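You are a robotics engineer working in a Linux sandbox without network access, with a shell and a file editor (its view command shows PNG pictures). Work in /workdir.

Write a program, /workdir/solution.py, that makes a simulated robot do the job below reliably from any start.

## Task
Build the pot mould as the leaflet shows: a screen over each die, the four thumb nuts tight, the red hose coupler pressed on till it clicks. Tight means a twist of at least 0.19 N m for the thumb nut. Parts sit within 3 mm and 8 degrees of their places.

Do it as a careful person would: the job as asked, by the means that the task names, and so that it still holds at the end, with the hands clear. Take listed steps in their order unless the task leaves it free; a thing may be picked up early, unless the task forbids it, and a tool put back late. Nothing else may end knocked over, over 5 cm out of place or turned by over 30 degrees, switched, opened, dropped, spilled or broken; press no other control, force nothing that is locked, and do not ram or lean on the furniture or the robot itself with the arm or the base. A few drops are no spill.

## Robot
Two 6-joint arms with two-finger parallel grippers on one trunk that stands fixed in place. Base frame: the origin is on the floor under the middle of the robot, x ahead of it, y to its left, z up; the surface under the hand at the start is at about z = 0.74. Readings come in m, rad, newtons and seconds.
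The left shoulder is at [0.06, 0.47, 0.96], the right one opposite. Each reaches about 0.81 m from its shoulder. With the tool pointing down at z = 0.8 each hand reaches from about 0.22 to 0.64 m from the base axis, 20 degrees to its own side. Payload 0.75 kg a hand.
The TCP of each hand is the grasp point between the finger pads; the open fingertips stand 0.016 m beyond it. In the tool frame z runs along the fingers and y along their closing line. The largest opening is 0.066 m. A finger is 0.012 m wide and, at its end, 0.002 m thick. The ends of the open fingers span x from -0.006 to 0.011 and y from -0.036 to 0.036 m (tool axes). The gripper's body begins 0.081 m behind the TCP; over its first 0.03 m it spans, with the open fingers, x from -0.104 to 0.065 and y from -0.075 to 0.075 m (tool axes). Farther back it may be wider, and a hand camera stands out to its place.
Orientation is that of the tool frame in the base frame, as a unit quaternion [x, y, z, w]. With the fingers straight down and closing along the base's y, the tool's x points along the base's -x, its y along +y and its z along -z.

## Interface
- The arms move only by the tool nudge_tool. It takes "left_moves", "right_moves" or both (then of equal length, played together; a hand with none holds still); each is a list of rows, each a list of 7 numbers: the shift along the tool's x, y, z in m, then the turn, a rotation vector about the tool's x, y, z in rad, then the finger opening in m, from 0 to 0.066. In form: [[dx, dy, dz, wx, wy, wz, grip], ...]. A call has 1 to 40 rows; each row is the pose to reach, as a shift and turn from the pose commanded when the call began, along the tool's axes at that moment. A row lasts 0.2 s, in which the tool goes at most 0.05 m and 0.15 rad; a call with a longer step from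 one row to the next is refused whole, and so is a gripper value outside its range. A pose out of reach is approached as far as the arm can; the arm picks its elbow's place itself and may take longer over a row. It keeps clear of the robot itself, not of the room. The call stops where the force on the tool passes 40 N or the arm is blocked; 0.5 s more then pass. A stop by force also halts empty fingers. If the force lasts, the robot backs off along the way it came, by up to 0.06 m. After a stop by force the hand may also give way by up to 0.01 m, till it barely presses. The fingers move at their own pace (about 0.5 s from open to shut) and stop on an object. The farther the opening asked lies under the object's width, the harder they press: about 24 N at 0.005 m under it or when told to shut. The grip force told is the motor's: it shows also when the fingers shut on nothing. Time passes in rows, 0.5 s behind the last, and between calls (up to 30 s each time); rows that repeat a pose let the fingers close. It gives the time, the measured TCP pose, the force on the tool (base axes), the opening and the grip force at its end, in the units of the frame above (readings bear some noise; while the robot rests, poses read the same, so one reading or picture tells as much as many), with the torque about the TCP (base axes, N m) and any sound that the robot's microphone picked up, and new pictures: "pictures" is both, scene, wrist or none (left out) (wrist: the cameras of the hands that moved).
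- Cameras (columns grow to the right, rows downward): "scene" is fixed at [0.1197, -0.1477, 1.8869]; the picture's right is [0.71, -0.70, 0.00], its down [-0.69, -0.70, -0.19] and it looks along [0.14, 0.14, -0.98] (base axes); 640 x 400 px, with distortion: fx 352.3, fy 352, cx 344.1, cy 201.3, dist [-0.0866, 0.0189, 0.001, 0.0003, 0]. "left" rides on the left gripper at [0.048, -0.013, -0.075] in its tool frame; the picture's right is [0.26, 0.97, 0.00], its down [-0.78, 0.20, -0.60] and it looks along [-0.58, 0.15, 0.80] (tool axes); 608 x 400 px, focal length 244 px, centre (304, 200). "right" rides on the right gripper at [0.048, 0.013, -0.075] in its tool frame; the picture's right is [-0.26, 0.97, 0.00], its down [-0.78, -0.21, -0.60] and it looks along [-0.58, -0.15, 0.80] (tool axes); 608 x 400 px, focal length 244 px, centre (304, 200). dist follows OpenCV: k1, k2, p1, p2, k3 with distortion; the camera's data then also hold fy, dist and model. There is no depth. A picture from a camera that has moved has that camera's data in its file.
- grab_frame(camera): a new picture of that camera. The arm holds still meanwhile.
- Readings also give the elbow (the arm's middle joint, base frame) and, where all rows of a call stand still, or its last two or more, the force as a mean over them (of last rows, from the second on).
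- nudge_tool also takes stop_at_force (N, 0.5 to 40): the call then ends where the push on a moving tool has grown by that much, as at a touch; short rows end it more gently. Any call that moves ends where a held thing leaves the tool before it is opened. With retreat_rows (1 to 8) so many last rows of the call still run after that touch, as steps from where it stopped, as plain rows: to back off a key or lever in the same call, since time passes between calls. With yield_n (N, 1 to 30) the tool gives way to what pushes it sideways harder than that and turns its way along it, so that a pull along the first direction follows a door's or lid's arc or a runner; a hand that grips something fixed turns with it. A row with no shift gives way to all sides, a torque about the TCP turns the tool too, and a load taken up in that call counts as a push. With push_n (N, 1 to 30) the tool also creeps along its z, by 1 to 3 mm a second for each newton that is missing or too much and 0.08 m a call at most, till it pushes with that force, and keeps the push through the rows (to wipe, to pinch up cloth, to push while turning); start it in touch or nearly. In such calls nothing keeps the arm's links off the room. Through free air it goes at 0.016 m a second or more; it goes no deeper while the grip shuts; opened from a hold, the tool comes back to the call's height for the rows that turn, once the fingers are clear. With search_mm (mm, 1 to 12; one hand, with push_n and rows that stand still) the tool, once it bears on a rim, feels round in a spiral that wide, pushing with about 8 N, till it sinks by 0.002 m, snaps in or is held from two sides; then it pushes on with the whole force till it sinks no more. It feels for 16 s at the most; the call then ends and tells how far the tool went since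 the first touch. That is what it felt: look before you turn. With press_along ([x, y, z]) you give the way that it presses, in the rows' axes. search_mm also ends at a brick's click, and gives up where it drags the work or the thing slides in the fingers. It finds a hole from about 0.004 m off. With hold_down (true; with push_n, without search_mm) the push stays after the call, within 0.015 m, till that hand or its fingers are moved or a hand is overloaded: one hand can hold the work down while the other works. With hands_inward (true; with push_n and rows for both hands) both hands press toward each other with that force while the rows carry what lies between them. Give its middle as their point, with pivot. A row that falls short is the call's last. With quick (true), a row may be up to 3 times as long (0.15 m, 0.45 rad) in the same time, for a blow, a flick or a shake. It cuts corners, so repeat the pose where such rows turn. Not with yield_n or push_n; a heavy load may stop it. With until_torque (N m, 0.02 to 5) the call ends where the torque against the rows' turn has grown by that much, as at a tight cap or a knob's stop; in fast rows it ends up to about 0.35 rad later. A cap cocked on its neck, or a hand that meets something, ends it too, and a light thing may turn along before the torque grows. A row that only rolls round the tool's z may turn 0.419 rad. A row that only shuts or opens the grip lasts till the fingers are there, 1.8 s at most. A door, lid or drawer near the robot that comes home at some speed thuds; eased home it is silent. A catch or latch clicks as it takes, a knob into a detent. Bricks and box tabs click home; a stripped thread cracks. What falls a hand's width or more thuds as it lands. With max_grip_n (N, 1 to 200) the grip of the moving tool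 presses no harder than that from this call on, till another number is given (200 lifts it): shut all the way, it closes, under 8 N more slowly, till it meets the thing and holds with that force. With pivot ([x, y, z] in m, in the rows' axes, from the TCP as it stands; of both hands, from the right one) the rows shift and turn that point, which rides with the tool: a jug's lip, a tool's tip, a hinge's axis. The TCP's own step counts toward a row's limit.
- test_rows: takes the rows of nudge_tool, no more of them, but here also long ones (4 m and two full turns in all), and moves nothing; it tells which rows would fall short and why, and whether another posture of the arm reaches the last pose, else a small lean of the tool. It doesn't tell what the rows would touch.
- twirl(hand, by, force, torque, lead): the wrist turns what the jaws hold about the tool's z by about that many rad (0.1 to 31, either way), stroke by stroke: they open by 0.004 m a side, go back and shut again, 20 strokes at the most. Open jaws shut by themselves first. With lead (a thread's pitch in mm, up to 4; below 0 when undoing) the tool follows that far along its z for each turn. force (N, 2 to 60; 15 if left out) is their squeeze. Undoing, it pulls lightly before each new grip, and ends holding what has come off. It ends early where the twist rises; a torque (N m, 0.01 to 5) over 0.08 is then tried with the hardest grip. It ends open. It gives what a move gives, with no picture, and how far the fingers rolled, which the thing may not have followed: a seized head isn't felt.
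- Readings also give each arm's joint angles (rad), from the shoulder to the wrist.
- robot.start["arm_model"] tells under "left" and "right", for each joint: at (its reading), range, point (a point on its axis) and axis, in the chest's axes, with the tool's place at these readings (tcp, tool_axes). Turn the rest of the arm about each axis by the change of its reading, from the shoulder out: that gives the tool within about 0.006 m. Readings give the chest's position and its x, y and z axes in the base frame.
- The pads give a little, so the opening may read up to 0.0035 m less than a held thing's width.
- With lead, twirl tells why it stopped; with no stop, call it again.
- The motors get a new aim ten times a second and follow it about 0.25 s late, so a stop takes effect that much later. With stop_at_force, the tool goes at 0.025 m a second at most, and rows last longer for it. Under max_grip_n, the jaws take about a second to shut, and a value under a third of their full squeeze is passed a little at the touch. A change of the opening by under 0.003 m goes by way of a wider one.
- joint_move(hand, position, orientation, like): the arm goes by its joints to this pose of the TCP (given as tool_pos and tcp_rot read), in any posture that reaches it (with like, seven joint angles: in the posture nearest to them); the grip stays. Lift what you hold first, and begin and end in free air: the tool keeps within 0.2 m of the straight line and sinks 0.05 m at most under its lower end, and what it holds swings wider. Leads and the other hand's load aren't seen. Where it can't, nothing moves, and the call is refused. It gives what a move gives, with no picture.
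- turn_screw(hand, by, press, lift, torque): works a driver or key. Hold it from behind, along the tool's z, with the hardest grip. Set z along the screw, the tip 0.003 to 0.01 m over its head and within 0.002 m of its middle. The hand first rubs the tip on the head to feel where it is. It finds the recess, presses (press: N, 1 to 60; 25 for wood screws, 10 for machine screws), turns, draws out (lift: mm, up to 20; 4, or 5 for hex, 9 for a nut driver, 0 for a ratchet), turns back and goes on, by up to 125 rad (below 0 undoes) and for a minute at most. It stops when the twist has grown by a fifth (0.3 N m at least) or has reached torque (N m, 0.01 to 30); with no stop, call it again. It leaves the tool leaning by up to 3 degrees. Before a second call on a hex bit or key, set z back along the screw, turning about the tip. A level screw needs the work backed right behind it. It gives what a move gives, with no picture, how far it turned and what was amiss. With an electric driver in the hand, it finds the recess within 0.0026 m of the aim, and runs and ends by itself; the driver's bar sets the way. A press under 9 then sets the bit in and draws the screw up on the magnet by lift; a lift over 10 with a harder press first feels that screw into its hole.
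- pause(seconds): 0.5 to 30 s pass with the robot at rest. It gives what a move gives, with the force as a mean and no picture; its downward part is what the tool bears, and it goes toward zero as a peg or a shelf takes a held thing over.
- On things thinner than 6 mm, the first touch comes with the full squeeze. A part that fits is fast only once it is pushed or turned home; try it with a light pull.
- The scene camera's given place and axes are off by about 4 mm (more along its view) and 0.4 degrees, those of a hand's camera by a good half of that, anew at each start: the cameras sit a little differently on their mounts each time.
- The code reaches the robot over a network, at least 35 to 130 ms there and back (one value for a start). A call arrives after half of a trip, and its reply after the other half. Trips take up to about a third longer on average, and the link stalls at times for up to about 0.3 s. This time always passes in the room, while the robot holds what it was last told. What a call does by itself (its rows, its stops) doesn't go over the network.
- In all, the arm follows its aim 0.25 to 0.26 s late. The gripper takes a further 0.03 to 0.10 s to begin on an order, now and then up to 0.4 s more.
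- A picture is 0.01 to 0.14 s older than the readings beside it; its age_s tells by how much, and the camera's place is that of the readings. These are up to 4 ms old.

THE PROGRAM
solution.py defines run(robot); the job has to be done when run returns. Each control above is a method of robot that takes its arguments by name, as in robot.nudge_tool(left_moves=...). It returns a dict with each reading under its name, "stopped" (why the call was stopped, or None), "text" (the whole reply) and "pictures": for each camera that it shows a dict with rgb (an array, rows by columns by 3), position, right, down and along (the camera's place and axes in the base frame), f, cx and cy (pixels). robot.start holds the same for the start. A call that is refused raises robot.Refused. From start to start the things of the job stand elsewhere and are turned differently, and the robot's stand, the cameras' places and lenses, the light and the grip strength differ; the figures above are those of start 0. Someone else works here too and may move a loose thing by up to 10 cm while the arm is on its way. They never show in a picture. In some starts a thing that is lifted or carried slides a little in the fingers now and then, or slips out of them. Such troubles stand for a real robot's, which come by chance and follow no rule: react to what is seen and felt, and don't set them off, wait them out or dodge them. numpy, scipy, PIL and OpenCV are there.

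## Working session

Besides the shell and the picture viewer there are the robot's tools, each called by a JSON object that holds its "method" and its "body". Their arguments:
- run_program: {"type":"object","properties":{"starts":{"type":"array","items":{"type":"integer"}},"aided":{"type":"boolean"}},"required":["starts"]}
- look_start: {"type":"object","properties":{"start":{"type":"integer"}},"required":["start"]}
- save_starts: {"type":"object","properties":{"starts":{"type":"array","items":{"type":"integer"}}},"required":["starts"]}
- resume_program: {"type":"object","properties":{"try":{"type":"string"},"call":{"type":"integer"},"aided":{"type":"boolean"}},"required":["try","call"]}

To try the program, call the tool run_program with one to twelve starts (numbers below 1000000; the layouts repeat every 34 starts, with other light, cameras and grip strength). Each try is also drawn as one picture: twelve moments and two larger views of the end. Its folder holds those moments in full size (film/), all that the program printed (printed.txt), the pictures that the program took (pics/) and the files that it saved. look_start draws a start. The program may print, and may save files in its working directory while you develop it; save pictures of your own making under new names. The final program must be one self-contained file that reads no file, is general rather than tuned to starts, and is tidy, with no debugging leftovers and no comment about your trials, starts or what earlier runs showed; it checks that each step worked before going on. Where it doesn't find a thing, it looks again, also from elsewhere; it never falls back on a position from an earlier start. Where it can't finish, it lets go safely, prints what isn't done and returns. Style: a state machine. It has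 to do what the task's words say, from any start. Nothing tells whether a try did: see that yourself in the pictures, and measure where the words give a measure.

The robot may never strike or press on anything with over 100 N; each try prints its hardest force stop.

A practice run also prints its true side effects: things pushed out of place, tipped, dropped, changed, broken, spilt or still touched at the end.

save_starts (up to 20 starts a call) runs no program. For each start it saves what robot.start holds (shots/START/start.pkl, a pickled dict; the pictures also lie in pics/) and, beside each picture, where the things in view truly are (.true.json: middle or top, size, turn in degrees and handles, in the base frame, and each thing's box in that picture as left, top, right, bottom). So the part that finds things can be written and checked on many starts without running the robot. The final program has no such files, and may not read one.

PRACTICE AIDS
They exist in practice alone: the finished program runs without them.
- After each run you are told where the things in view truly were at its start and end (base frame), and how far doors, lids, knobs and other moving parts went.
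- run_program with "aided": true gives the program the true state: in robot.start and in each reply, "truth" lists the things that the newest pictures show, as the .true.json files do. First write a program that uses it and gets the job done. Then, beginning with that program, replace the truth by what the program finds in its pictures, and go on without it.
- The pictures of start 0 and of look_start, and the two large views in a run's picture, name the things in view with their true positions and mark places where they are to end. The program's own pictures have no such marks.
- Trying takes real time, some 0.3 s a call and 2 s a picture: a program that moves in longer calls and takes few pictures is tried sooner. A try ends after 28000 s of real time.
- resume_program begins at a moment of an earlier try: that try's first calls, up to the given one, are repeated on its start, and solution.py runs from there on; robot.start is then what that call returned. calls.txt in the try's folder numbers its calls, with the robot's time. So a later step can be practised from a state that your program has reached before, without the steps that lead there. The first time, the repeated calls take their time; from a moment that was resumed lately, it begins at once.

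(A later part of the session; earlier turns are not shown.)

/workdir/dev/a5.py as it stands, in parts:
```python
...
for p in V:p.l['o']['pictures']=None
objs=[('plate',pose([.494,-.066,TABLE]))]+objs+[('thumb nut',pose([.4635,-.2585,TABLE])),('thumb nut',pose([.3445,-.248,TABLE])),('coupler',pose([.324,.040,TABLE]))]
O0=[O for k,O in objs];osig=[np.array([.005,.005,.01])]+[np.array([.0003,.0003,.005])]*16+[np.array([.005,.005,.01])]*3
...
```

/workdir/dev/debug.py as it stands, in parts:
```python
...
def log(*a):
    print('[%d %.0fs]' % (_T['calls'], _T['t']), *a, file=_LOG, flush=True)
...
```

{"method": "run_program", "body": {"starts": [0,1,2,5,6,7,10,13,16,18,20,25], "aided": true}}

```text
start 0: the program ran to its end; ended at 5974 s after 2323 calls; force stops 0; side effects: none; picture: runs/019_start0/film.png
truly, at the start (base frame, m): round die middle [0.597, 0.214, 0.757], turned -51.0 degrees; round screen middle [0.287, -0.46, 0.758], turned -173.0 degrees; round die middle [0.383, 0.383, 0.757], turned 14.0 degrees; round screen middle [0.456, -0.393, 0.758], turned -97.0 degrees; round die middle [0.273, 0.328, 0.757], turned -56.0 degrees; round screen middle [0.369, -0.38, 0.758], turned 140.0 degrees; round-hole clamp bar middle [0.595, 0.442, 0.745], turned -138.0 degrees; square die middle [0.473, 0.249, 0.757], turned -3.0 degrees; square screen middle [0.356, -0.195, 0.758], turned 74.0 degrees; square die middle [0.348, 0.555, 0.757], turned -160.0 degrees; square screen middle [0.276, -0.222, 0.758], turned -72.0 degrees; square die middle [0.405, 0.266, 0.757], turned 105.0 degrees; square screen middle [0.276, -0.365, 0.758], turned -99.0 degrees; square-hole clamp bar middle [0.575, -0.225, 0.745], turned -69.0 degrees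; thumb nut middle [0.33, 0.239, 0.754], turned -40.0 degrees; thumb nut middle [0.335, 0.06, 0.754], turned 40.0 degrees
truly, at the end (base frame, m): round screen middle [0.477, 0.09, 0.79], turned -23.0 degrees; round screen middle [0.477, -0.028, 0.79], turned -113.0 degrees; round screen middle [0.477, 0.03, 0.79], turned -130.0 degrees; round-hole clamp bar middle [0.477, 0.03, 0.779], turned 90.0 degrees; square screen middle [0.413, -0.03, 0.79], turned 180.0 degrees; square screen middle [0.413, 0.031, 0.79], turned -90.0 degrees; square screen middle [0.414, 0.089, 0.79], turned 89.0 degrees; square-hole clamp bar middle [0.413, 0.03, 0.779], turned -90.0 degrees; thumb nut middle [0.33, 0.239, 0.754], turned -40.0 degrees; thumb nut middle [0.477, -0.086, 0.797], turned 97.0 degrees; thumb nut middle [0.477, 0.146, 0.799], turned -137.0 degrees; thumb nut middle [0.572, 0.086, 0.754], turned 32.0 degrees; hose coupler middle [0.266, 0.006, 0.762], turned -53.0 degrees
screw, thumb nut: it has jammed
screw, thumb nut: it has jammed
screw, thumb nut: the left arm fell short: stopped in row 17 (left hand): the held thing left the tool; the commanded pose is now the measured one
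screw, thumb nut: it does not get tight
screw, thumb nut: it does not get tight
screw, thumb nut: it does not get tight
screw, thumb nut: it does not get tight
screw, thumb nut: the left arm fell short: stopped in row 19 (left hand): the held thing left the tool; the commanded pose is now the measured one
screw, thumb nut: the left arm fell short: stopped in row 19 (left hand): the held thing left the tool; the commanded pose is now the measured one
Not done: thumb nut, thumb nut, thumb nut, hose coupler

start 1: the program ran to its end; ended at 7398 s after 2872 calls; force stops 0; side effects: none; picture: runs/019_start1/film.png
truly, at the start (base frame, m): round die middle [0.5, 0.42, 0.757], turned 117.0 degrees; round screen middle [0.374, -0.286, 0.758], turned -129.0 degrees; round die middle [0.523, 0.322, 0.757], turned 167.0 degrees; round screen middle [0.626, -0.334, 0.758], turned 55.0 degrees; round die middle [0.495, 0.19, 0.757], turned -19.0 degrees; round screen middle [0.417, -0.557, 0.758], turned -159.0 degrees; round-hole clamp bar middle [0.626, 0.29, 0.745], turned 73.0 degrees; square die middle [0.326, 0.159, 0.757], turned -12.0 degrees; square screen middle [0.32, -0.033, 0.758], turned -157.0 degrees; square die middle [0.402, 0.226, 0.757], turned 63.0 degrees; square screen middle [0.454, -0.423, 0.758], turned -65.0 degrees; square die middle [0.632, 0.021, 0.757], turned -47.0 degrees; square screen middle [0.354, -0.418, 0.758], turned -129.0 degrees; square-hole clamp bar middle [0.544, -0.351, 0.745], turned -89.0 degrees; thumb nut middle [0.409, -0.101, 0.754], turned 112.0 degrees; thumb nut middle [0.305, 0.044, 0.754], turned 35.0 degrees
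truly, at the end (base frame, m): round screen middle [0.528, -0.08, 0.79], turned -39.0 degrees; round screen middle [0.528, -0.021, 0.79], turned 116.0 degrees; round screen middle [0.527, 0.038, 0.79], turned -43.0 degrees; round-hole clamp bar middle [0.527, -0.02, 0.779], turned 90.0 degrees; square screen middle [0.464, -0.019, 0.79], turned -90.0 degrees; square screen middle [0.463, 0.04, 0.79], turned 90.0 degrees; square screen middle [0.463, -0.08, 0.79], turned 0.0 degrees; square-hole clamp bar middle [0.464, -0.02, 0.779], turned -90.0 degrees; thumb nut middle [0.527, -0.136, 0.798], turned -104.0 degrees; thumb nut middle [0.527, 0.096, 0.797], turned 162.0 degrees; thumb nut middle [0.402, 0.146, 0.754], turned 33.0 degrees; thumb nut middle [0.335, -0.165, 0.754], turned -95.0 degrees; hose coupler middle [0.407, -0.002, 0.762], turned 56.0 degrees
screw, thumb nut: it has jammed
screw, thumb nut: it has jammed
screw, thumb nut: it does not get tight
screw, thumb nut: it does not get tight
screw, thumb nut: it does not get tight
screw, thumb nut: the right arm fell short: stopped in row 9 (right hand): the held thing left the tool; the commanded pose is now the measured one
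screw, thumb nut: it does not get tight
screw, thumb nut: the right arm fell short: stopped in row 14 (right hand): the held thing left the tool; the commanded pose is now the measured one
screw, thumb nut: it does not get tight
Not done: thumb nut, thumb nut, thumb nut, hose coupler

start 2: the program ran to its end; ended at 3474 s after 1650 calls; force stops 0; side effects: none; picture: runs/019_start2/film.png
truly, at the start (base frame, m): round die middle [0.328, 0.224, 0.757], turned -15.0 degrees; round screen middle [0.663, 0.072, 0.758], turned 78.0 degrees; round die middle [0.364, 0.453, 0.757], turned 67.0 degrees; round screen middle [0.375, 0.011, 0.758], turned 114.0 degrees; round die middle [0.404, 0.237, 0.757], turned -28.0 degrees; round screen middle [0.45, -0.312, 0.758], turned 126.0 degrees; round-hole clamp bar middle [0.654, 0.407, 0.745], turned -168.0 degrees; square die middle [0.369, 0.57, 0.757], turned -124.0 degrees; square screen middle [0.438, -0.225, 0.758], turned -166.0 degrees; square die middle [0.345, 0.321, 0.757], turned -52.0 degrees; square screen middle [0.35, -0.177, 0.758], turned -95.0 degrees; square die middle [0.588, 0.307, 0.757], turned -157.0 degrees; square screen middle [0.353, -0.272, 0.758], turned 6.0 degrees; square-hole clamp bar middle [0.585, -0.263, 0.745], turned 116.0 degrees; thumb nut middle [0.518, 0.297, 0.754], turned -11.0 degrees; thumb nut middle [0.44, -0.114, 0.754], turned -91.0 degrees
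truly, at the end (base frame, m): round screen middle [0.527, 0.08, 0.79], turned 110.0 degrees; round screen middle [0.527, 0.022, 0.79], turned 96.0 degrees; round screen middle [0.527, 0.14, 0.79], turned 135.0 degrees; round-hole clamp bar middle [0.527, 0.08, 0.78], turned 90.0 degrees; square screen middle [0.464, 0.021, 0.791], turned 180.0 degrees; square screen middle [0.464, 0.08, 0.79], turned 0.0 degrees; square screen middle [0.463, 0.14, 0.79], turned 90.0 degrees; square-hole clamp bar middle [0.464, 0.079, 0.782], turned -90.0 degrees; thumb nut middle [0.518, 0.297, 0.754], turned -11.0 degrees; thumb nut middle [0.527, -0.036, 0.797], turned -115.0 degrees; thumb nut middle [0.527, 0.196, 0.8], turned 41.0 degrees; thumb nut middle [0.463, -0.036, 0.797], turned 51.0 degrees; hose coupler middle [0.355, 0.102, 0.762], turned -134.0 degrees
grasp, round screen: the fingers do not get round it
screw, thumb nut: it does not get tight
screw, thumb nut: it has jammed
screw, thumb nut: it has jammed
screw, thumb nut: it has jammed
screw, thumb nut: it has jammed
screw, thumb nut: it has jammed
screw, thumb nut: it has jammed
screw, thumb nut: it has jammed
screw, thumb nut: it has jammed
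screw, thumb nut: it does not get tight
Not done: thumb nut, thumb nut, hose coupler

start 5: the program ran to its end; ended at 5989 s after 2461 calls; force stops 0; side effects: none; picture: runs/019_start5/film.png
truly, at the start (base frame, m): round die middle [0.615, 0.232, 0.757], turned 129.0 degrees; round screen middle [0.418, -0.174, 0.758], turned -19.0 degrees; round die middle [0.367, 0.408, 0.757], turned -71.0 degrees; round screen middle [0.331, -0.157, 0.758], turned -85.0 degrees; round die middle [0.363, 0.505, 0.757], turned -159.0 degrees; round screen middle [0.472, -0.438, 0.758], turned 104.0 degrees; round-hole clamp bar middle [0.522, 0.345, 0.745], turned -89.0 degrees; square die middle [0.475, 0.524, 0.757], turned 115.0 degrees; square screen middle [0.353, -0.493, 0.758], turned 180.0 degrees; square die middle [0.393, 0.238, 0.757], turned -147.0 degrees; square screen middle [0.334, -0.262, 0.758], turned -156.0 degrees; square die middle [0.313, 0.26, 0.757], turned 76.0 degrees; square screen middle [0.388, -0.354, 0.758], turned 7.0 degrees; square-hole clamp bar middle [0.6, -0.389, 0.745], turned 115.0 degrees; thumb nut middle [0.305, 0.352, 0.754], turned -148.0 degrees; thumb nut middle [0.412, -0.095, 0.754], turned -167.0 degrees
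truly, at the end (base frame, m): round screen middle [0.527, 0.031, 0.79], turned 56.0 degrees; round screen middle [0.527, -0.028, 0.79], turned -60.0 degrees; round screen middle [0.527, 0.09, 0.79], turned 104.0 degrees; round-hole clamp bar middle [0.527, 0.03, 0.779], turned -90.0 degrees; square screen middle [0.464, 0.09, 0.79], turned 180.0 degrees; square screen middle [0.462, -0.03, 0.79], turned 90.0 degrees; square screen middle [0.463, 0.029, 0.79], turned 0.0 degrees; square-hole clamp bar middle [0.463, 0.03, 0.779], turned -90.0 degrees; thumb nut middle [0.305, 0.352, 0.754], turned -148.0 degrees; thumb nut middle [0.527, -0.086, 0.797], turned -52.0 degrees; thumb nut middle [0.527, 0.146, 0.799], turned -155.0 degrees; thumb nut middle [0.612, -0.064, 0.754], turned -113.0 degrees; hose coupler middle [0.483, -0.325, 0.762], turned -95.0 degrees
grasp, round die: it is not as it seemed from above
grasp, square die: the left arm fell short: stopped in row 7 (left hand): the held thing left the tool; the commanded pose is now the measured one
grasp, square screen: the right arm fell short: stopped in row 7 (right hand): the held thing left the tool; the commanded pose is now the measured one
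screw, thumb nut: it has jammed
screw, thumb nut: it has jammed
screw, thumb nut: it has jammed
screw, thumb nut: it does not get tight
screw, thumb nut: it does not get tight
screw, thumb nut: the left arm fell short: stopped in row 14 (left hand): the held thing left the tool; the commanded pose is now the measured one
screw, thumb nut: it does not get tight
screw, thumb nut: it does not get tight
screw, thumb nut: the left arm fell short: stopped in row 16 (left hand): the held thing left the tool; the commanded pose is now the measured one
Not done: thumb nut, thumb nut, thumb nut, hose coupler

start 6: the program ran to its end; ended at 3508 s after 1615 calls; force stops 1, the hardest at 40 N; side effects: none; picture: runs/019_start6/film.png
truly, at the start (base frame, m): round die middle [0.326, -0.083, 0.757], turned 118.0 degrees; round screen middle [0.651, -0.442, 0.758], turned -71.0 degrees; round die middle [0.548, 0.123, 0.757], turned -9.0 degrees; round screen middle [0.421, -0.44, 0.758], turned 72.0 degrees; round die middle [0.343, 0.055, 0.757], turned -32.0 degrees; round screen middle [0.347, -0.519, 0.758], turned -170.0 degrees; round-hole clamp bar middle [0.66, 0.343, 0.745], turned 105.0 degrees; square die middle [0.396, 0.404, 0.757], turned -29.0 degrees; square screen middle [0.633, -0.269, 0.758], turned 158.0 degrees; square die middle [0.533, 0.22, 0.757], turned -165.0 degrees; square screen middle [0.45, -0.584, 0.758], turned -17.0 degrees; square die middle [0.453, 0.306, 0.757], turned 140.0 degrees; square screen middle [0.437, -0.355, 0.758], turned 78.0 degrees; square-hole clamp bar middle [0.519, -0.395, 0.745], turned 88.0 degrees; thumb nut middle [0.389, 0.234, 0.754], turned 148.0 degrees; thumb nut middle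 [0.619, 0.011, 0.754], turned 133.0 degrees
truly, at the end (base frame, m): round screen middle [0.527, -0.012, 0.79], turned 0.0 degrees; round screen middle [0.527, -0.071, 0.79], turned -168.0 degrees; round screen middle [0.527, -0.129, 0.79], turned 129.0 degrees; round-hole clamp bar middle [0.527, -0.07, 0.78], turned 90.0 degrees; square screen middle [0.462, -0.01, 0.791], turned -90.0 degrees; square screen middle [0.463, -0.13, 0.79], turned 0.0 degrees; square screen middle [0.463, -0.07, 0.79], turned 0.0 degrees; square-hole clamp bar middle [0.463, -0.069, 0.782], turned 90.0 degrees; thumb nut middle [0.527, 0.046, 0.797], turned -132.0 degrees; thumb nut middle [0.619, 0.011, 0.754], turned 133.0 degrees; thumb nut middle [0.463, 0.046, 0.797], turned 97.0 degrees; thumb nut middle [0.527, -0.186, 0.8], turned -135.0 degrees; hose coupler middle [0.404, -0.048, 0.762], turned 129.0 degrees
screw, thumb nut: it has jammed
screw, thumb nut: it has jammed
screw, thumb nut: it has jammed
screw, thumb nut: it has jammed
screw, thumb nut: the right arm fell short: stopped in row 18 (right hand): the held thing left the tool; the commanded pose is now the measured one
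screw, thumb nut: it has jammed
screw, thumb nut: it has jammed
screw, thumb nut: it does not get tight
screw, thumb nut: the right arm fell short: stopped in row 29 (right hand): the force on the tool passed its limit at 40 N (the readings are from after the stop); the commanded pose is now the measured one
Not done: thumb nut, thumb nut, hose coupler

start 7: the program ran to its end; ended at 8689 s after 3180 calls; force stops 0; side effects: none; picture: runs/019_start7/film.png
truly, at the start (base frame, m): round die middle [0.52, 0.206, 0.757], turned 89.0 degrees; round screen middle [0.506, -0.282, 0.758], turned 124.0 degrees; round die middle [0.499, 0.273, 0.757], turned -91.0 degrees; round screen middle [0.41, -0.332, 0.758], turned -120.0 degrees; round die middle [0.321, 0.299, 0.757], turned 112.0 degrees; round screen middle [0.279, -0.553, 0.758], turned -126.0 degrees; round-hole clamp bar middle [0.504, 0.433, 0.745], turned 27.0 degrees; square die middle [0.605, -0.013, 0.757], turned 54.0 degrees; square screen middle [0.285, -0.45, 0.758], turned 128.0 degrees; square die middle [0.337, 0.453, 0.757], turned -166.0 degrees; square screen middle [0.3, -0.253, 0.758], turned -60.0 degrees; square die middle [0.301, 0.382, 0.757], turned -145.0 degrees; square screen middle [0.39, -0.489, 0.758], turned 169.0 degrees; square-hole clamp bar middle [0.601, -0.396, 0.745], turned 5.0 degrees; thumb nut middle [0.393, 0.213, 0.754], turned -138.0 degrees; thumb nut middle [0.348, 0.148, 0.754], turned -61.0 degrees
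truly, at the end (base frame, m): round screen middle [0.476, -0.019, 0.79], turned 108.0 degrees; round screen middle [0.477, -0.08, 0.79], turned 147.0 degrees; round screen middle [0.477, 0.038, 0.79], turned -150.0 degrees; round-hole clamp bar middle [0.477, -0.02, 0.779], turned -90.0 degrees; square screen middle [0.413, -0.079, 0.79], turned 90.0 degrees; square screen middle [0.413, 0.04, 0.79], turned -91.0 degrees; square screen middle [0.413, -0.02, 0.79], turned -90.0 degrees; square-hole clamp bar middle [0.413, -0.02, 0.779], turned 90.0 degrees; thumb nut middle [0.393, 0.213, 0.754], turned -138.0 degrees; thumb nut middle [0.348, 0.148, 0.754], turned -61.0 degrees; thumb nut middle [0.477, -0.136, 0.799], turned 18.0 degrees; thumb nut middle [0.477, 0.096, 0.797], turned 151.0 degrees; hose coupler middle [0.564, -0.145, 0.762], turned 158.0 degrees
screw, thumb nut: the left arm fell short: stopped in row 19 (left hand): the held thing left the tool; the commanded pose is now the measured one
screw, thumb nut: it does not get tight
screw, thumb nut: it does not get tight
screw, thumb nut: it does not get tight
screw, thumb nut: it has jammed
screw, thumb nut: it has jammed
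screw, thumb nut: it does not get tight
screw, thumb nut: it does not get tight
screw, thumb nut: it does not get tight
screw, thumb nut: it does not get tight
screw, thumb nut: it does not get tight
screw, thumb nut: it does not get tight
screw, thumb nut: it does not get tight
Not done: thumb nut, thumb nut, thumb nut, hose coupler

start 10: the program ran to its end; ended at 8872 s after 3815 calls; force stops 0; side effects: none; picture: runs/019_start10/film.png
truly, at the start (base frame, m): round die middle [0.434, 0.286, 0.757], turned 72.0 degrees; round screen middle [0.496, -0.136, 0.758], turned 24.0 degrees; round die middle [0.36, 0.276, 0.757], turned 55.0 degrees; round screen middle [0.629, -0.133, 0.758], turned 97.0 degrees; round die middle [0.577, 0.293, 0.757], turned 40.0 degrees; round screen middle [0.48, -0.443, 0.758], turned 115.0 degrees; round-hole clamp bar middle [0.672, 0.262, 0.745], turned 92.0 degrees; square die middle [0.6, 0.207, 0.757], turned -133.0 degrees; square screen middle [0.423, -0.058, 0.758], turned -2.0 degrees; square die middle [0.493, 0.378, 0.757], turned -145.0 degrees; square screen middle [0.388, -0.155, 0.758], turned -94.0 degrees; square die middle [0.506, 0.454, 0.757], turned 115.0 degrees; square screen middle [0.573, -0.258, 0.758], turned -51.0 degrees; square-hole clamp bar middle [0.752, -0.305, 0.745], turned 136.0 degrees; thumb nut middle [0.431, 0.103, 0.754], turned -89.0 degrees; thumb nut middle [0.516, 0.252, 0.754], turned -108.0 degrees
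truly, at the end (base frame, m): round screen middle [0.577, -0.028, 0.79], turned 0.0 degrees; round screen middle [0.577, 0.031, 0.791], turned 73.0 degrees; round screen middle [0.577, 0.09, 0.79], turned -49.0 degrees; round-hole clamp bar middle [0.577, 0.03, 0.779], turned -90.0 degrees; square screen middle [0.513, 0.03, 0.79], turned 0.0 degrees; square screen middle [0.512, 0.089, 0.79], turned 0.0 degrees; square screen middle [0.513, -0.031, 0.79], turned 90.0 degrees; square-hole clamp bar middle [0.513, 0.03, 0.779], turned 90.0 degrees; thumb nut middle [0.577, 0.146, 0.799], turned 112.0 degrees; thumb nut middle [0.516, 0.252, 0.754], turned -108.0 degrees; thumb nut middle [0.577, -0.086, 0.797], turned -80.0 degrees; thumb nut middle [0.366, 0.173, 0.754], turned 18.0 degrees; hose coupler middle [0.407, 0.031, 0.762], turned 100.0 degrees
insert, square screen: it does not go down to its seat
insert, square screen: it does not go down to its seat
insert, square screen: it does not go down to its seat
grasp, square screen: the right arm fell short: stopped in row 7 (right hand): the held thing left the tool; the commanded pose is now the measured one
screw, thumb nut: it has jammed
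screw, thumb nut: it has jammed
screw, thumb nut: it does not get tight
screw, thumb nut: it does not get tight
screw, thumb nut: it does not get tight
screw, thumb nut: it does not get tight
screw, thumb nut: it does not get tight
screw, thumb nut: it does not get tight
screw, thumb nut: it does not get tight
Not done: thumb nut, thumb nut, thumb nut, hose coupler

start 13: the program ran to its end; ended at 1068 s after 708 calls; force stops 0; side effects: none; picture: runs/019_start13/film.png
truly, at the start (base frame, m): round die middle [0.557, 0.288, 0.757], turned 143.0 degrees; round screen middle [0.618, -0.009, 0.758], turned 150.0 degrees; round die middle [0.464, 0.483, 0.757], turned -178.0 degrees; round screen middle [0.411, -0.448, 0.758], turned -38.0 degrees; round die middle [0.515, 0.544, 0.757], turned 26.0 degrees; round screen middle [0.465, -0.175, 0.758], turned 97.0 degrees; round-hole clamp bar middle [0.347, 0.349, 0.745], turned 90.0 degrees; square die middle [0.326, 0.161, 0.757], turned -160.0 degrees; square screen middle [0.363, 0.012, 0.758], turned -72.0 degrees; square die middle [0.534, 0.359, 0.757], turned -42.0 degrees; square screen middle [0.395, -0.334, 0.758], turned -51.0 degrees; square die middle [0.345, 0.534, 0.757], turned 15.0 degrees; square screen middle [0.304, -0.241, 0.758], turned -138.0 degrees; square-hole clamp bar middle [0.661, -0.193, 0.745], turned 50.0 degrees; thumb nut middle [0.632, 0.09, 0.754], turned 79.0 degrees; thumb nut middle [0.386, 0.141, 0.754], turned 13.0 degrees
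truly, at the end (base frame, m): round screen middle [0.526, 0.081, 0.79], turned 165.0 degrees; round screen middle [0.527, 0.14, 0.79], turned -50.0 degrees; round screen middle [0.527, 0.02, 0.79], turned 37.0 degrees; round-hole clamp bar middle [0.347, 0.349, 0.745], turned 90.0 degrees; square die middle [0.463, 0.08, 0.789], turned 90.0 degrees; square screen middle [0.464, 0.019, 0.79], turned -90.0 degrees; square screen middle [0.381, -0.185, 0.758], turned 172.0 degrees; square die middle [0.463, 0.14, 0.789], turned 0.0 degrees; square screen middle [0.463, 0.08, 0.79], turned -180.0 degrees; square-hole clamp bar middle [0.661, -0.193, 0.745], turned 50.0 degrees; thumb nut middle [0.473, 0.288, 0.754], turned 19.0 degrees; thumb nut middle [0.386, 0.141, 0.754], turned 13.0 degrees; thumb nut middle [0.624, 0.157, 0.754], turned 31.0 degrees; thumb nut middle [0.318, 0.084, 0.754], turned -77.0 degrees; hose coupler middle [0.405, -0.141, 0.762], turned 126.0 degrees
search, round screen: it is not to be seen
carry, square screen: the right arm fell short: stopped in row 14 (right hand): the held thing left the tool; the commanded pose is now the measured one
locate, square screen: it is not where it was
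locate, square screen: it is not where it was
locate, square screen: it is not where it was
locate, square screen: it is not where it was
locate, square screen: it is not where it was
locate, square screen: it is not where it was
locate, square screen: it is not where it was
locate, square screen: it is not where it was
locate, square screen: it is not where it was
Not done: square screen, round-hole bar, square-hole bar, thumb nut, thumb nut, thumb nut, thumb nut, hose coupler

start 16: the program ran to its end; ended at 7190 s after 2910 calls; force stops 0; side effects: none; picture: runs/019_start16/film.png
truly, at the start (base frame, m): round die middle [0.453, 0.081, 0.757], turned -172.0 degrees; round screen middle [0.52, -0.171, 0.758], turned -38.0 degrees; round die middle [0.4, 0.345, 0.757], turned 64.0 degrees; round screen middle [0.491, -0.475, 0.758], turned -95.0 degrees; round die middle [0.587, 0.263, 0.757], turned -51.0 degrees; round screen middle [0.37, -0.093, 0.758], turned -139.0 degrees; round-hole clamp bar middle [0.589, 0.443, 0.745], turned -90.0 degrees; square die middle [0.366, 0.505, 0.757], turned 63.0 degrees; square screen middle [0.629, -0.16, 0.758], turned 155.0 degrees; square die middle [0.369, 0.426, 0.757], turned 121.0 degrees; square screen middle [0.401, -0.234, 0.758], turned 44.0 degrees; square die middle [0.504, 0.371, 0.757], turned -32.0 degrees; square screen middle [0.553, -0.298, 0.758], turned -109.0 degrees; square-hole clamp bar middle [0.735, -0.331, 0.745], turned 141.0 degrees; thumb nut middle [0.673, 0.256, 0.754], turned -164.0 degrees; thumb nut middle [0.665, 0.189, 0.754], turned -179.0 degrees
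truly, at the end (base frame, m): round screen middle [0.577, -0.028, 0.79], turned -71.0 degrees; round screen middle [0.577, 0.09, 0.79], turned -49.0 degrees; round screen middle [0.577, 0.031, 0.79], turned -85.0 degrees; round-hole clamp bar middle [0.577, 0.03, 0.779], turned -90.0 degrees; square screen middle [0.513, 0.029, 0.79], turned -179.0 degrees; square screen middle [0.512, 0.09, 0.79], turned 91.0 degrees; square screen middle [0.512, -0.03, 0.79], turned -180.0 degrees; square-hole clamp bar middle [0.513, 0.03, 0.779], turned 90.0 degrees; thumb nut middle [0.577, 0.146, 0.798], turned -41.0 degrees; thumb nut middle [0.665, 0.189, 0.754], turned -179.0 degrees; thumb nut middle [0.577, -0.086, 0.797], turned 8.0 degrees; thumb nut middle [0.413, 0.174, 0.754], turned 79.0 degrees; hose coupler middle [0.716, -0.192, 0.762], turned 50.0 degrees
carry, round die: it is not in the hand as it was
screw, thumb nut: it has jammed
screw, thumb nut: it has jammed
screw, thumb nut: it has jammed
screw, thumb nut: it has jammed
screw, thumb nut: it does not get tight
screw, thumb nut: it does not get tight
screw, thumb nut: it does not get tight
screw, thumb nut: it does not get tight
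screw, thumb nut: it does not get tight
Not done: thumb nut, thumb nut, thumb nut, hose coupler

start 18: the program ran to its end; ended at 7989 s after 3289 calls; force stops 0; side effects: none; picture: runs/019_start18/film.png
truly, at the start (base frame, m): round die middle [0.376, 0.091, 0.757], turned 78.0 degrees; round screen middle [0.521, -0.184, 0.758], turned -62.0 degrees; round die middle [0.438, 0.486, 0.757], turned 155.0 degrees; round screen middle [0.488, -0.339, 0.758], turned -147.0 degrees; round die middle [0.358, 0.456, 0.757], turned -119.0 degrees; round screen middle [0.599, -0.475, 0.758], turned 32.0 degrees; round-hole clamp bar middle [0.624, 0.373, 0.745], turned 52.0 degrees; square die middle [0.484, 0.22, 0.757], turned -2.0 degrees; square screen middle [0.419, -0.039, 0.758], turned -85.0 degrees; square die middle [0.409, 0.37, 0.757], turned -159.0 degrees; square screen middle [0.4, -0.256, 0.758], turned -81.0 degrees; square die middle [0.402, 0.155, 0.757], turned -76.0 degrees; square screen middle [0.368, -0.405, 0.758], turned 16.0 degrees; square-hole clamp bar middle [0.612, -0.276, 0.745], turned -96.0 degrees; thumb nut middle [0.692, 0.117, 0.754], turned -143.0 degrees; thumb nut middle [0.435, 0.285, 0.754], turned -48.0 degrees
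truly, at the end (base frame, m): round screen middle [0.577, 0.029, 0.791], turned -2.0 degrees; round screen middle [0.577, -0.028, 0.79], turned -74.0 degrees; round screen middle [0.577, 0.09, 0.79], turned 119.0 degrees; round-hole clamp bar middle [0.577, 0.03, 0.779], turned -90.0 degrees; square screen middle [0.514, 0.03, 0.79], turned 0.0 degrees; square screen middle [0.513, -0.03, 0.79], turned -90.0 degrees; square screen middle [0.512, 0.09, 0.79], turned 0.0 degrees; square-hole clamp bar middle [0.513, 0.03, 0.779], turned -90.0 degrees; thumb nut middle [0.692, 0.117, 0.754], turned -143.0 degrees; thumb nut middle [0.435, 0.285, 0.754], turned -48.0 degrees; thumb nut middle [0.577, -0.086, 0.797], turned -12.0 degrees; thumb nut middle [0.577, 0.146, 0.799], turned -132.0 degrees; hose coupler middle [0.383, 0.244, 0.762], turned -151.0 degrees
screw, thumb nut: it does not get tight
screw, thumb nut: it has jammed
screw, thumb nut: it has jammed
screw, thumb nut: it has jammed
screw, thumb nut: it does not get tight
screw, thumb nut: it does not get tight
screw, thumb nut: it does not get tight
screw, thumb nut: it does not get tight
screw, thumb nut: it does not get tight
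screw, thumb nut: it does not get tight
Not done: thumb nut, thumb nut, thumb nut, hose coupler

start 20: the program ran to its end; ended at 371 s after 246 calls; force stops 0; side effects: none; picture: runs/019_start20/film.png
truly, at the start (base frame, m): round die middle [0.365, 0.397, 0.757], turned 152.0 degrees; round screen middle [0.474, -0.346, 0.758], turned 38.0 degrees; round die middle [0.382, 0.305, 0.757], turned -19.0 degrees; round screen middle [0.412, -0.06, 0.758], turned 116.0 degrees; round die middle [0.496, 0.304, 0.757], turned -79.0 degrees; round screen middle [0.494, -0.166, 0.758], turned -6.0 degrees; round-hole clamp bar middle [0.568, 0.382, 0.745], turned -87.0 degrees; square die middle [0.701, 0.104, 0.757], turned 105.0 degrees; square screen middle [0.385, -0.29, 0.758], turned -140.0 degrees; square die middle [0.454, 0.505, 0.757], turned -55.0 degrees; square screen middle [0.481, -0.245, 0.758], turned 122.0 degrees; square die middle [0.398, 0.077, 0.757], turned -38.0 degrees; square screen middle [0.446, -0.429, 0.758], turned 23.0 degrees; square-hole clamp bar middle [0.652, -0.276, 0.745], turned 44.0 degrees; thumb nut middle [0.494, 0.366, 0.754], turned 28.0 degrees; thumb nut middle [0.644, 0.259, 0.754], turned -51.0 degrees
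truly, at the end (base frame, m): round die middle [0.577, 0.03, 0.789], turned -160.0 degrees; round screen middle [0.474, -0.346, 0.758], turned 38.0 degrees; round die middle [0.428, 0.442, 0.756], turned -1.0 degrees; round screen middle [0.412, -0.06, 0.758], turned 116.0 degrees; round die middle [0.577, -0.03, 0.789], turned -48.0 degrees; round screen middle [0.494, -0.166, 0.758], turned -6.0 degrees; round-hole clamp bar middle [0.568, 0.382, 0.745], turned -87.0 degrees; square die middle [0.701, 0.104, 0.757], turned 105.0 degrees; square screen middle [0.385, -0.29, 0.758], turned -140.0 degrees; square die middle [0.454, 0.505, 0.757], turned -55.0 degrees; square screen middle [0.481, -0.245, 0.758], turned 122.0 degrees; square die middle [0.398, 0.077, 0.757], turned -38.0 degrees; square screen middle [0.446, -0.429, 0.758], turned 23.0 degrees; square-hole clamp bar middle [0.652, -0.276, 0.745], turned 44.0 degrees; thumb nut middle [0.494, 0.366, 0.754], turned 28.0 degrees; thumb nut middle [0.644, 0.259, 0.754], turned -51.0 degrees
carry, round die: it is not in the hand as it was
search, round die: it is not to be seen
search, round die: it is not to be seen
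Not done: round die, square die, square die, square die, round screen, round screen, round screen, square screen, square screen, square screen, round-hole bar, square-hole bar, thumb nut, thumb nut, thumb nut, thumb nut, hose coupler

start 25: the program ran to its end; ended at 5840 s after 2213 calls; force stops 1, the hardest at 40 N; side effects: none; picture: runs/019_start25/film.png
truly, at the start (base frame, m): round die middle [0.289, 0.242, 0.757], turned -159.0 degrees; round screen middle [0.442, -0.258, 0.758], turned -93.0 degrees; round die middle [0.304, 0.337, 0.757], turned 162.0 degrees; round screen middle [0.51, -0.335, 0.758], turned -109.0 degrees; round die middle [0.316, 0.07, 0.757], turned 157.0 degrees; round screen middle [0.39, -0.364, 0.758], turned 172.0 degrees; round-hole clamp bar middle [0.446, 0.3, 0.745], turned -95.0 degrees; square die middle [0.535, 0.285, 0.757], turned -16.0 degrees; square screen middle [0.515, -0.215, 0.758], turned -94.0 degrees; square die middle [0.536, 0.179, 0.757], turned -69.0 degrees; square screen middle [0.334, -0.285, 0.758], turned 9.0 degrees; square die middle [0.315, -0.127, 0.757], turned -74.0 degrees; square screen middle [0.305, -0.447, 0.758], turned 144.0 degrees; square-hole clamp bar middle [0.665, -0.361, 0.745], turned 86.0 degrees; thumb nut middle [0.632, 0.034, 0.754], turned 9.0 degrees; thumb nut middle [0.288, -0.016, 0.754], turned -136.0 degrees
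truly, at the end (base frame, m): round screen middle [0.477, -0.019, 0.791], turned -16.0 degrees; round screen middle [0.478, 0.038, 0.79], turned -14.0 degrees; round screen middle [0.477, -0.08, 0.79], turned -36.0 degrees; round-hole clamp bar middle [0.477, -0.02, 0.779], turned -90.0 degrees; square screen middle [0.413, -0.02, 0.79], turned -1.0 degrees; square screen middle [0.413, 0.039, 0.79], turned 0.0 degrees; square screen middle [0.413, -0.079, 0.79], turned 180.0 degrees; square-hole clamp bar middle [0.412, -0.02, 0.779], turned -90.0 degrees; thumb nut middle [0.632, 0.034, 0.754], turned 9.0 degrees; thumb nut middle [0.477, 0.096, 0.797], turned 8.0 degrees; thumb nut middle [0.374, 0.249, 0.754], turned 6.0 degrees; thumb nut middle [0.477, -0.136, 0.799], turned 11.0 degrees; hose coupler middle [0.601, -0.073, 0.762], turned 163.0 degrees
screw, thumb nut: it has jammed
screw, thumb nut: it has jammed
screw, thumb nut: it has jammed
screw, thumb nut: it does not get tight
screw, thumb nut: the right arm fell short: stopped in row 27 (right hand): the force on the tool passed its limit at 40 N (the readings are from after the stop); the commanded pose is now the measured one
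screw, thumb nut: it does not get tight
screw, thumb nut: the right arm fell short: stopped in row 18 (right hand): the held thing left the tool; the commanded pose is now the measured one
screw, thumb nut: it does not get tight
screw, thumb nut: it does not get tight
Not done: thumb nut, thumb nut, thumb nut, hose coupler
```

```bash
cd /workdir; grep -E "nut \[|stroke|TROUBLE|SCREW|turned|pulled" runs/019_start0/log.txt | tr -s ' ' | sed 's/^\[\([0-9]*\)[^]]*\] /\1 /' | sed "s/\[('thumb nut', //" | cut -c1-150 | sed -n '14,84p'
```

```text
633 nut [0.04 0.59 6.5 ] 0.79 [0.477, -0.086, 0.803], -129.0, 0, [0.789, 0.817])]
640 stroke 27 18.0 [-0.48 0.79 -1.05] F [-0. -2. 1.] M [-0.13 0.16 0.06] open 26.5 sq 24
643 nut [0.02 0.61 5.78] 0.81 [0.477, -0.086, 0.803], 25.0, 0, [0.789, 0.817])]
651 stroke 27 18.0 [ 0.11 -0.11 -2.51] F [-0. -2. 0.] M [-0.08 0.14 0.04] open 26.7 sq 24
654 nut [0.05 0.68 5.07] 0.81 [0.477, -0.086, 0.802], 179.0, 0, [0.788, 0.816])]
662 stroke 27 18.0 [ 0.38 -0.17 -0.81] F [-1. -1. -0.] M [ 0. -0.2 0.08] open 26.9 sq 24
665 nut [0.06 0.73 4.41] 0.81 [0.477, -0.086, 0.801], -28.0, 0, [0.787, 0.815])]
673 stroke 27 18.0 [-0.43 0.99 -1.56] F [-0. -1. -1.] M [-0.11 0.13 0.07] open 26.4 sq 24
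676 nut [0.07 0.79 3.78] 0.78 [0.477, -0.086, 0.801], 123.0, 0, [0.787, 0.815])]
682 stroke 27 18.0 [ 0.62 -0.46 -1.2 ] F [-2. -4. 0.] M [ 0.04 -0.24 0.03] open 26.4 sq 24
685 nut [0.04 0.84 3.15] 0.78 [0.477, -0.086, 0.8], -84.0, 0, [0.786, 0.814])]
691 stroke 27 18.0 [ 0.75 -0.12 -0.92] F [-1. -3. 1.] M [ 0.13 -0.23 0.04] open 26.5 sq 24
694 nut [0. 0.87 2.36] 0.78 [0.477, -0.086, 0.799], 71.0, 0, [0.785, 0.813])]
702 stroke 27 18.0 [ 1.02 -0.14 -0.01] F [-2. -5. 1.] M [-0.03 -0.11 0.08] open 26.7 sq 24
705 nut [0.03 0.89 1.73] 0.82 [0.477, -0.086, 0.798], -136.0, 0, [0.784, 0.812])]
711 stroke 27 18.0 [ 0.44 0.25 -0.37] F [-3. -4. 1.] M [ 0.13 -0.17 0.08] open 26.7 sq 24
714 nut [0.01 0.9 0.99] 0.80 [0.477, -0.086, 0.798], 17.0, 0, [0.784, 0.812])]
720 stroke 27 18.0 [ 0.09 0.83 -0.72] F [-3. -4. 1.] M [ 0.02 -0.18 0.08] open 26.4 sq 24
723 nut [-0.05 0.86 0.32] 0.75 [0.477, -0.086, 0.797], 168.0, 0, [0.783, 0.811])]
729 stroke 27 18.0 [-1.3 2.72 -0.86] F [-4. -5. 1.] M [ 0.04 -0.13 0.35] open 26.3 sq 24
732 nut [-0.16 0.78 -0.22] 0.78 [0.477, -0.086, 0.797], 82.0, 0, [0.783, 0.811])]
738 stroke 27 18.0 [-0.71 1.77 -1.03] F [-3. -4. 0.] M [ 0.03 -0.14 0.34] open 26.6 sq 23
741 nut [-0.19 0.72 -0.24] 0.78 [0.477, -0.086, 0.797], 78.0, 0, [0.783, 0.811])]
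748 seek thumb nut ['t 0.74'] [-0.32 0.59 0.12 0.83 0.51 -0. ]
752 seek thumb nut ['t 0.80'] [-0.18 0.24 0.23 0.41 0.19 -0. ]
775 turned 191.95813118107202 [-0.12 0.57 7.85] F [-2. 1. 4.] M [-0.14 0.01 0.15] open 26.4 sq 24
776 pulled [0.02 0.53 7.94] F [-5. 0. -8.] M [-0.1 -0.19 0.11] open 26.4 sq 24
778 SCREW
780 nut [0.34 0.41 7.65] 0.80 
787 stroke 29 18.0 [0.47 0.37 0.04] F [-1. -0. -0.] M [-0.25 -0.11 0.23] open 26.5 sq 25
790 nut [0.46 0.46 7.16] 0.79 
798 stroke 29 18.0 [3.86 2.52 0.65] F [-2. 1. 1.] M [-0.13 -0.04 0.34] open 26.7 sq 24
801 nut [0.49 0.45 6.67] 0.81 
809 stroke 29 18.0 [ 2.65 1.61 -0.77] F [-2. 2. 0.] M [-0.06 -0.04 0.31] open 26.4 sq 24
812 nut [0.5 0.47 6.19] 0.82 
812 TROUBLE it has jammed
813 SCREW
819 nut [0.52 0.51 6.18] 0.76 
827 stroke 29 18.0 [ 4.17 2.25 -0.87] F [ 1. -1. -0.] M [-0.03 -0.03 0.18] open 26.4 sq 24
830 nut [0.52 0.53 5.97] 0.79 
837 stroke 29 18.0 [ 3.72 2.65 -0.89] F [-0. 2. -0.] M [-0.16 -0.13 0.22] open 26.6 sq 24
840 nut [0.52 0.5 5.9 ] 0.81 
848 stroke 29 18.0 [ 2.91 1.97 -0.9 ] F [-2. 2. -1.] M [-0.1 -0.08 0.37] open 26.4 sq 24
851 nut [0.51 0.46 5.86] 0.82 
859 stroke 29 18.0 [ 3.7 2.67 -0.49] F [-2. 1. 1.] M [-0.1 -0.04 0.34] open 26.7 sq 24
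862 nut [0.49 0.45 5.7 ] 0.81 
862 TROUBLE it has jammed
863 SCREW
868 nut [0.48 0.45 5.45] 0.79 
876 stroke 29 18.0 [5.12 3.24 0.24] F [0. 0. 1.] M [-0.05 -0.08 0.3 ] open 26.2 sq 24
879 nut [0.47 0.46 5.61] 0.79 
886 stroke 29 18.0 [ 4.66 3.13 -0.51] F [ 0. -1. -0.] M [-0.09 -0.09 0.35] open 26.5 sq 24
889 nut [0.46 0.45 5.56] 0.78 
896 stroke 29 18.0 [ 6.12 3.96 -0.34] F [ 3. -1. -0.] M [-0.08 -0.07 0.22] open 25.9 sq 24
899 nut [0.44 0.46 5.49] 0.80 
906 TROUBLE the left arm fell short: stopped in row 17 (left hand): the held thing left the tool; the commanded pose is now the measured one
908 SCREW
914 nut [0.47 0.45 5.34] 0.75 
922 stroke 29 18.0 [ 3.9 2.84 -0.15] F [ 2. -1. 5.] M [0.05 0.09 0.27] open 26.3 sq 24
925 nut [0.43 0.47 5.45] 0.79 
933 stroke 29 18.0 [ 3.57 2. -0.65] F [ 0. 0. -0.] M [-0.1 -0.09 0.31] open 26.6 sq 24
936 nut [0.42 0.47 5.48] 0.79 
944 stroke 29 18.0 [ 4.89 3.29 -0.29] F [ 2. -1. -0.] M [-0.05 -0.07 0.28] open 26.2 sq 24
947 nut [0.41 0.44 5.32] 0.80 
955 stroke 29 18.0 [ 4.07 2.56 -0.36] F [-0. 0. 1.] M [0.05 0.01 0.25] open 26.6 sq 24
958 nut [0.41 0.45 5.3 ] 0.80 
965 stroke 29 18.0 [ 4.3 2.9 -0.57] F [-2. 0. 0.] M [-0.08 -0.05 0.31] open 26.4 sq 24
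968 nut [0.43 0.43 5.24] 0.81 
974 stroke 29 18.0 [ 4.01 2.57 -0.3 ] F [-2. 1. -0.] M [-0.11 -0.05 0.22] open 26.5 sq 24
977 nut [0.42 0.46 5.2 ] 0.79 
984 stroke 29 18.0 [3.63 2.01 0.11] F [-0. 0. 0.] M [-0.12 -0.04 0.12] open 26.4 sq 24
```

```bash
cd /workdir && ls pics | head; ls tmp | grep -i leaf; cat dev/show.py
```

```text
import sys,cv2,numpy as np
# usage: show.py out cols scale rot files...
out,cols,sc,rot=sys.argv[1],int(sys.argv[2]),float(sys.argv[3]),int(sys.argv[4])
ims=[]
for f in sys.argv[5:]:
    im=cv2.imread(f)
    if rot: im=im[::-1,::-1]
    im=cv2.resize(im,None,fx=sc,fy=sc,interpolation=cv2.INTER_CUBIC if sc>1 else cv2.INTER_AREA)
    cv2.putText(im,f.split('/')[-1][:-4],(5,16),0,0.55,(0,255,255),1)
    ims.append(im)
h=max(i.shape[0] for i in ims);w=max(i.shape[1] for i in ims)
ims=[np.pad(i,((0,h-i.shape[0]),(0,w-i.shape[1]),(0,0))) for i in ims]
while len(ims)%cols: ims.append(ims[0]*0)
cv2.imwrite(out,np.vstack([np.hstack(ims[i:i+cols]) for i in range(0,len(ims),cols)]))
```

```bash
cd /workdir && for s in 0 1 2 5 6 7 10 13 16 18 20 25; do echo "== $s $(grep -m1 ' shut ' runs/019_start$s/log.txt | grep -o 'sq [0-9]*') $(grep -c FORGET runs/019_start$s/log.txt) forgets; $(grep -m1 THREAD runs/019_start$s/log.txt)"; grep -E "NOTE" runs/019_start$s/log.txt | sed 's/stopped in row//; s/; the commanded pose is now the measured one//' | cut -c1-170 | head -5; done
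```

```text
== 0 sq 24 0 forgets; [602 745s] THREAD
[906 1550s]   NOTE left  17 (left hand): the held thing left the tool {'stopped in row 17 (left hand)': 'the held thing left the tool; the commanded pose is now the measu
[2293 5898s]   NOTE left  19 (left hand): the held thing left the tool {'stopped in row 19 (left hand)': 'the held thing left the tool; the commanded pose is now the meas
[2318 5963s]   NOTE left  19 (left hand): the held thing left the tool {'stopped in row 19 (left hand)': 'the held thing left the tool; the commanded pose is now the meas
== 1 sq 33 0 forgets; [598 751s] THREAD
[1877 4429s]   NOTE right  9 (right hand): the held thing left the tool {'stopped in row 9 (right hand)': 'the held thing left the tool; the commanded pose is now the mea
[2538 6402s]   NOTE right  14 (right hand): the held thing left the tool {'stopped in row 14 (right hand)': 'the held thing left the tool; the commanded pose is now the m
== 2 sq 29 0 forgets; [661 849s] THREAD
== 5 sq 33 3 forgets; [719 891s] THREAD
[233 319s]   NOTE left  7 (left hand): the held thing left the tool {'stopped in row 7 (left hand)': 'the held thing left the tool; the commanded pose is now the measured
[542 685s]   NOTE right  7 (right hand): the held thing left the tool {'stopped in row 7 (right hand)': 'the held thing left the tool; the commanded pose is now the measu
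[1749 3838s]   NOTE left  14 (left hand): the held thing left the tool {'stopped in row 14 (left hand)': 'the held thing left the tool; the commanded pose is now the meas
[2456 5978s]   NOTE left  16 (left hand): the held thing left the tool {'stopped in row 16 (left hand)': 'the held thing left the tool; the commanded pose is now the meas
== 6 sq 33 0 forgets; [683 930s] THREAD
[1218 2272s]   NOTE right  18 (right hand): the held thing left the tool {'stopped in row 18 (right hand)': 'the held thing left the tool; the commanded pose is now the m
[1611 3499s]   NOTE right  29 (right hand): the force on the tool passed its limit at 40 N (the readings are from after the stop) {'stops so far': '1, the hardest at 40 N
[1612 3500s]   NOTE right None {'stops so far': '1, the hardest at 40 N'}
[1613 3502s]   NOTE right None {'stops so far': '1, the hardest at 40 N'}
[1615 3508s]   NOTE right None {'stops so far': '1, the hardest at 40 N'}
== 7 sq 21 0 forgets; [590 719s] THREAD
[699 1068s]   NOTE left  19 (left hand): the held thing left the tool {'stopped in row 19 (left hand)': 'the held thing left the tool; the commanded pose is now the measu
== 10 sq 23 1 forgets; [813 985s] THREAD
[556 688s]   NOTE right  7 (right hand): the held thing left the tool {'stopped in row 7 (right hand)': 'the held thing left the tool; the commanded pose is now the measu
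== 13 sq 25 11 forgets; 
[544 752s]   NOTE right  14 (right hand): the held thing left the tool {'heard': 'thud', 'stopped in row 14 (right hand)': 'the held thing left the tool; the commanded po
== 16 sq 33 1 forgets; [713 986s] THREAD
== 18 sq 29 0 forgets; [685 895s] THREAD
== 20 sq 33 2 forgets; 
== 25 sq 29 0 forgets; [591 774s] THREAD
[1256 2776s]   NOTE right  27 (right hand): the force on the tool passed its limit at 40 N (the readings are from after the stop) {'stops so far': '1, the hardest at 40 N
[1257 2777s]   NOTE right None {'stops so far': '1, the hardest at 40 N'}
[1258 2778s]   NOTE right None {'stops so far': '1, the hardest at 40 N'}
[1259 2780s]   NOTE right None {'stops so far': '1, the hardest at 40 N'}
[1261 2786s]   NOTE right None {'stops so far': '1, the hardest at 40 N'}
```

```bash
cd /workdir && cat > dev/ar.sh <<'EOF'
#!/bin/bash
# ar.sh run start from to : log lines between call numbers
d=/workdir/runs/$1_start$2
tr -s ' ' < $d/log.txt | sed 's/^\[\([0-9]*\)[^]]*\] /\1 /; s/; the commanded pose is now the measured one//g' | awk -v a=$3 -v b=$4 '$1>=a && $1<=b' | grep -v "settle" | cut -c1-${5:-200}
EOF
chmod +x dev/ar.sh; dev/ar.sh 019 5 228 250; echo; dev/ar.sh 019 13 536 566
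```

```text
229 seek square die ['r 0.40', 's 0.90', 's 0.90'] [ 0.2 0.34 -0.36 0.45 -0.3 6.43]
229 look v0229_l merit 0.79 shake 0.0mm 0.09deg
232 shut [ 0.21 1.11 -0.73] F [-1. 1. 1.] M [-0.04 -0.01 -0.04] open 27.9 sq 33 [('square die', [0.392, 0.239, 0.757], -147.0, 0, [0.74, 0.774])]
233 NOTE left stopped in row 7 (left hand): the held thing left the tool {'stopped in row 7 (left hand)': 'the held thing left the tool'}
233 TROUBLE the left arm fell short: stopped in row 7 (left hand): the held thing left the tool
233 RECOVER
233 FORGET square die [0.39 0.24 0.85]
234 CHOOSE
234 LOCATE
238 seek square die ['r 0.38', 's 0.91', 's 0.91'] [ 0.12 0.47 -0.11 1.89 0.87 2.45]
238 found square die (386.2 232.6 740.0 y26.1 l0.0) 0.91
238 look v0238_l merit 0.71 shake 0.2mm 0.13deg
238 GRASP
238 plan square die (312.6 263.1 740.0 y75.6 l0.0) left cost 0.4 tilt 15 [ 0. -0. 22.] to (-32.0 0.0 32.0 y0.0 l0.0) [-0.53 0.32 2.27 -0.52 0.53 1.72]
243 seek square die ['r 0.45', 's 0.93', 's 0.62'] [-0.11 -0.27 0.28 2.9 -0.43 5.68]
243 seek square die ['r 0.47', 's 0.95', 's 0.92'] [-0.03 0.04 0.04 -1.39 0.25 -0.83]
243 look v0243_l merit 0.77 shake 0.4mm 0.08deg
249 shut [-0.28 -0.21 0.28] F [ 0. -1. 6.] M [ 0.05 0.12 -0.07] open 27.4 sq 33 [('square die', [0.313, 0.26, 0.757], 76.0, 0, [0.74, 0.774])]
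250 CARRY

540 shut [-0.39 -0.37 -0.42] F [-0. -0. -1.] M [0.01 0.02 0. ] open 32.9 sq 25 [('square screen', [0.395, -0.334, 0.759], -51.0, 0, [0.74, 0.777])]
541 CARRY
543 held square screen 0.76 ['0.76', '0.60', '0.53'] [ -0.78 -0.19 0.17 -21.47 17.42 -2.95]
543 look v0543_r merit 0.78 shake 0.0mm 0.01deg
543 carry cost 0.7 yaw 90 tilt 39 [ 0.8 1.1 0.72 0.59 0.91 -1.03] F [-0. 0. -1.] M [ 0.06 -0.01 0. ] open 32.9 sq 25
544 NOTE right stopped in row 14 (right hand): the held thing left the tool {'heard': 'thud', 'stopped in row 14 (right hand)': 'the held thing left the tool'}
544 TROUBLE the right arm fell short: stopped in row 14 (right hand): the held thing left the tool
544 RECOVER
544 FORGET square screen [ 0.51 -0.15 0.85]
545 CHOOSE
545 LOCATE
549 seek square screen ['r 0.53', 's 0.71', 's 0.65'] [-0.09 0.19 -0.13 0.38 0.07 22.67]
549 seek hose coupler ['h 0.28'] [ 0.6 0.18 0.04 -0.28 -0.04 -0. ]
549 FORGET hose coupler [ 0.41 -0.14 0.74]
549 look v0549_r merit 0.50 shake 0.2mm 0.10deg
549 GRASP
549 plan square screen (306.6 -240.5 740.0 y43.6 l0.0) right cost 2.7 tilt 40 [ 0. 0. 25.] to (-32.0 0.0 32.0 y0.0 l0.0) [ 0.37 0.54 2.05 0.78 1.02 -2.51]
554 seek square screen ['r 0.43', 's 0.68', 's 0.67'] [-0.43 0.02 -0.35 1. 3.04 -2.91]
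554 look v0554_r merit 0.64 shake 0.1mm 0.06deg
557 shut [ 1.08 0.92 -0.42] F [-1. -1. 1.] M [ 0.01 -0.04 -0.04] open 33.1 sq 25 [('square screen', [0.305, -0.24, 0.759], -138.0, 0, [0.74, 0.777])]
558 CARRY
560 held square screen 0.80 ['0.44', '0.47', '0.59'] [ 1.42 -0.17 0.93 29.71 -9.2 -14.19]
560 look v0560_r merit 0.73 shake 0.2mm 0.12deg
560 carry cost 0.9 yaw 91 tilt 38 [ 0.8 1.11 0.7 0.59 0.92 -1.03] F [-0. -0. -1.] M [ 0.05 -0.03 0. ] open 33.1 sq 24
561 ALIGN
563 held square screen 0.77 ['0.77', '0.64', '0.62'] [ 0.19 0.31 -0.55 -0.87 -1.76 -0.12]
563 look v0563_r merit 0.76 shake 0.2mm 0.05deg
```

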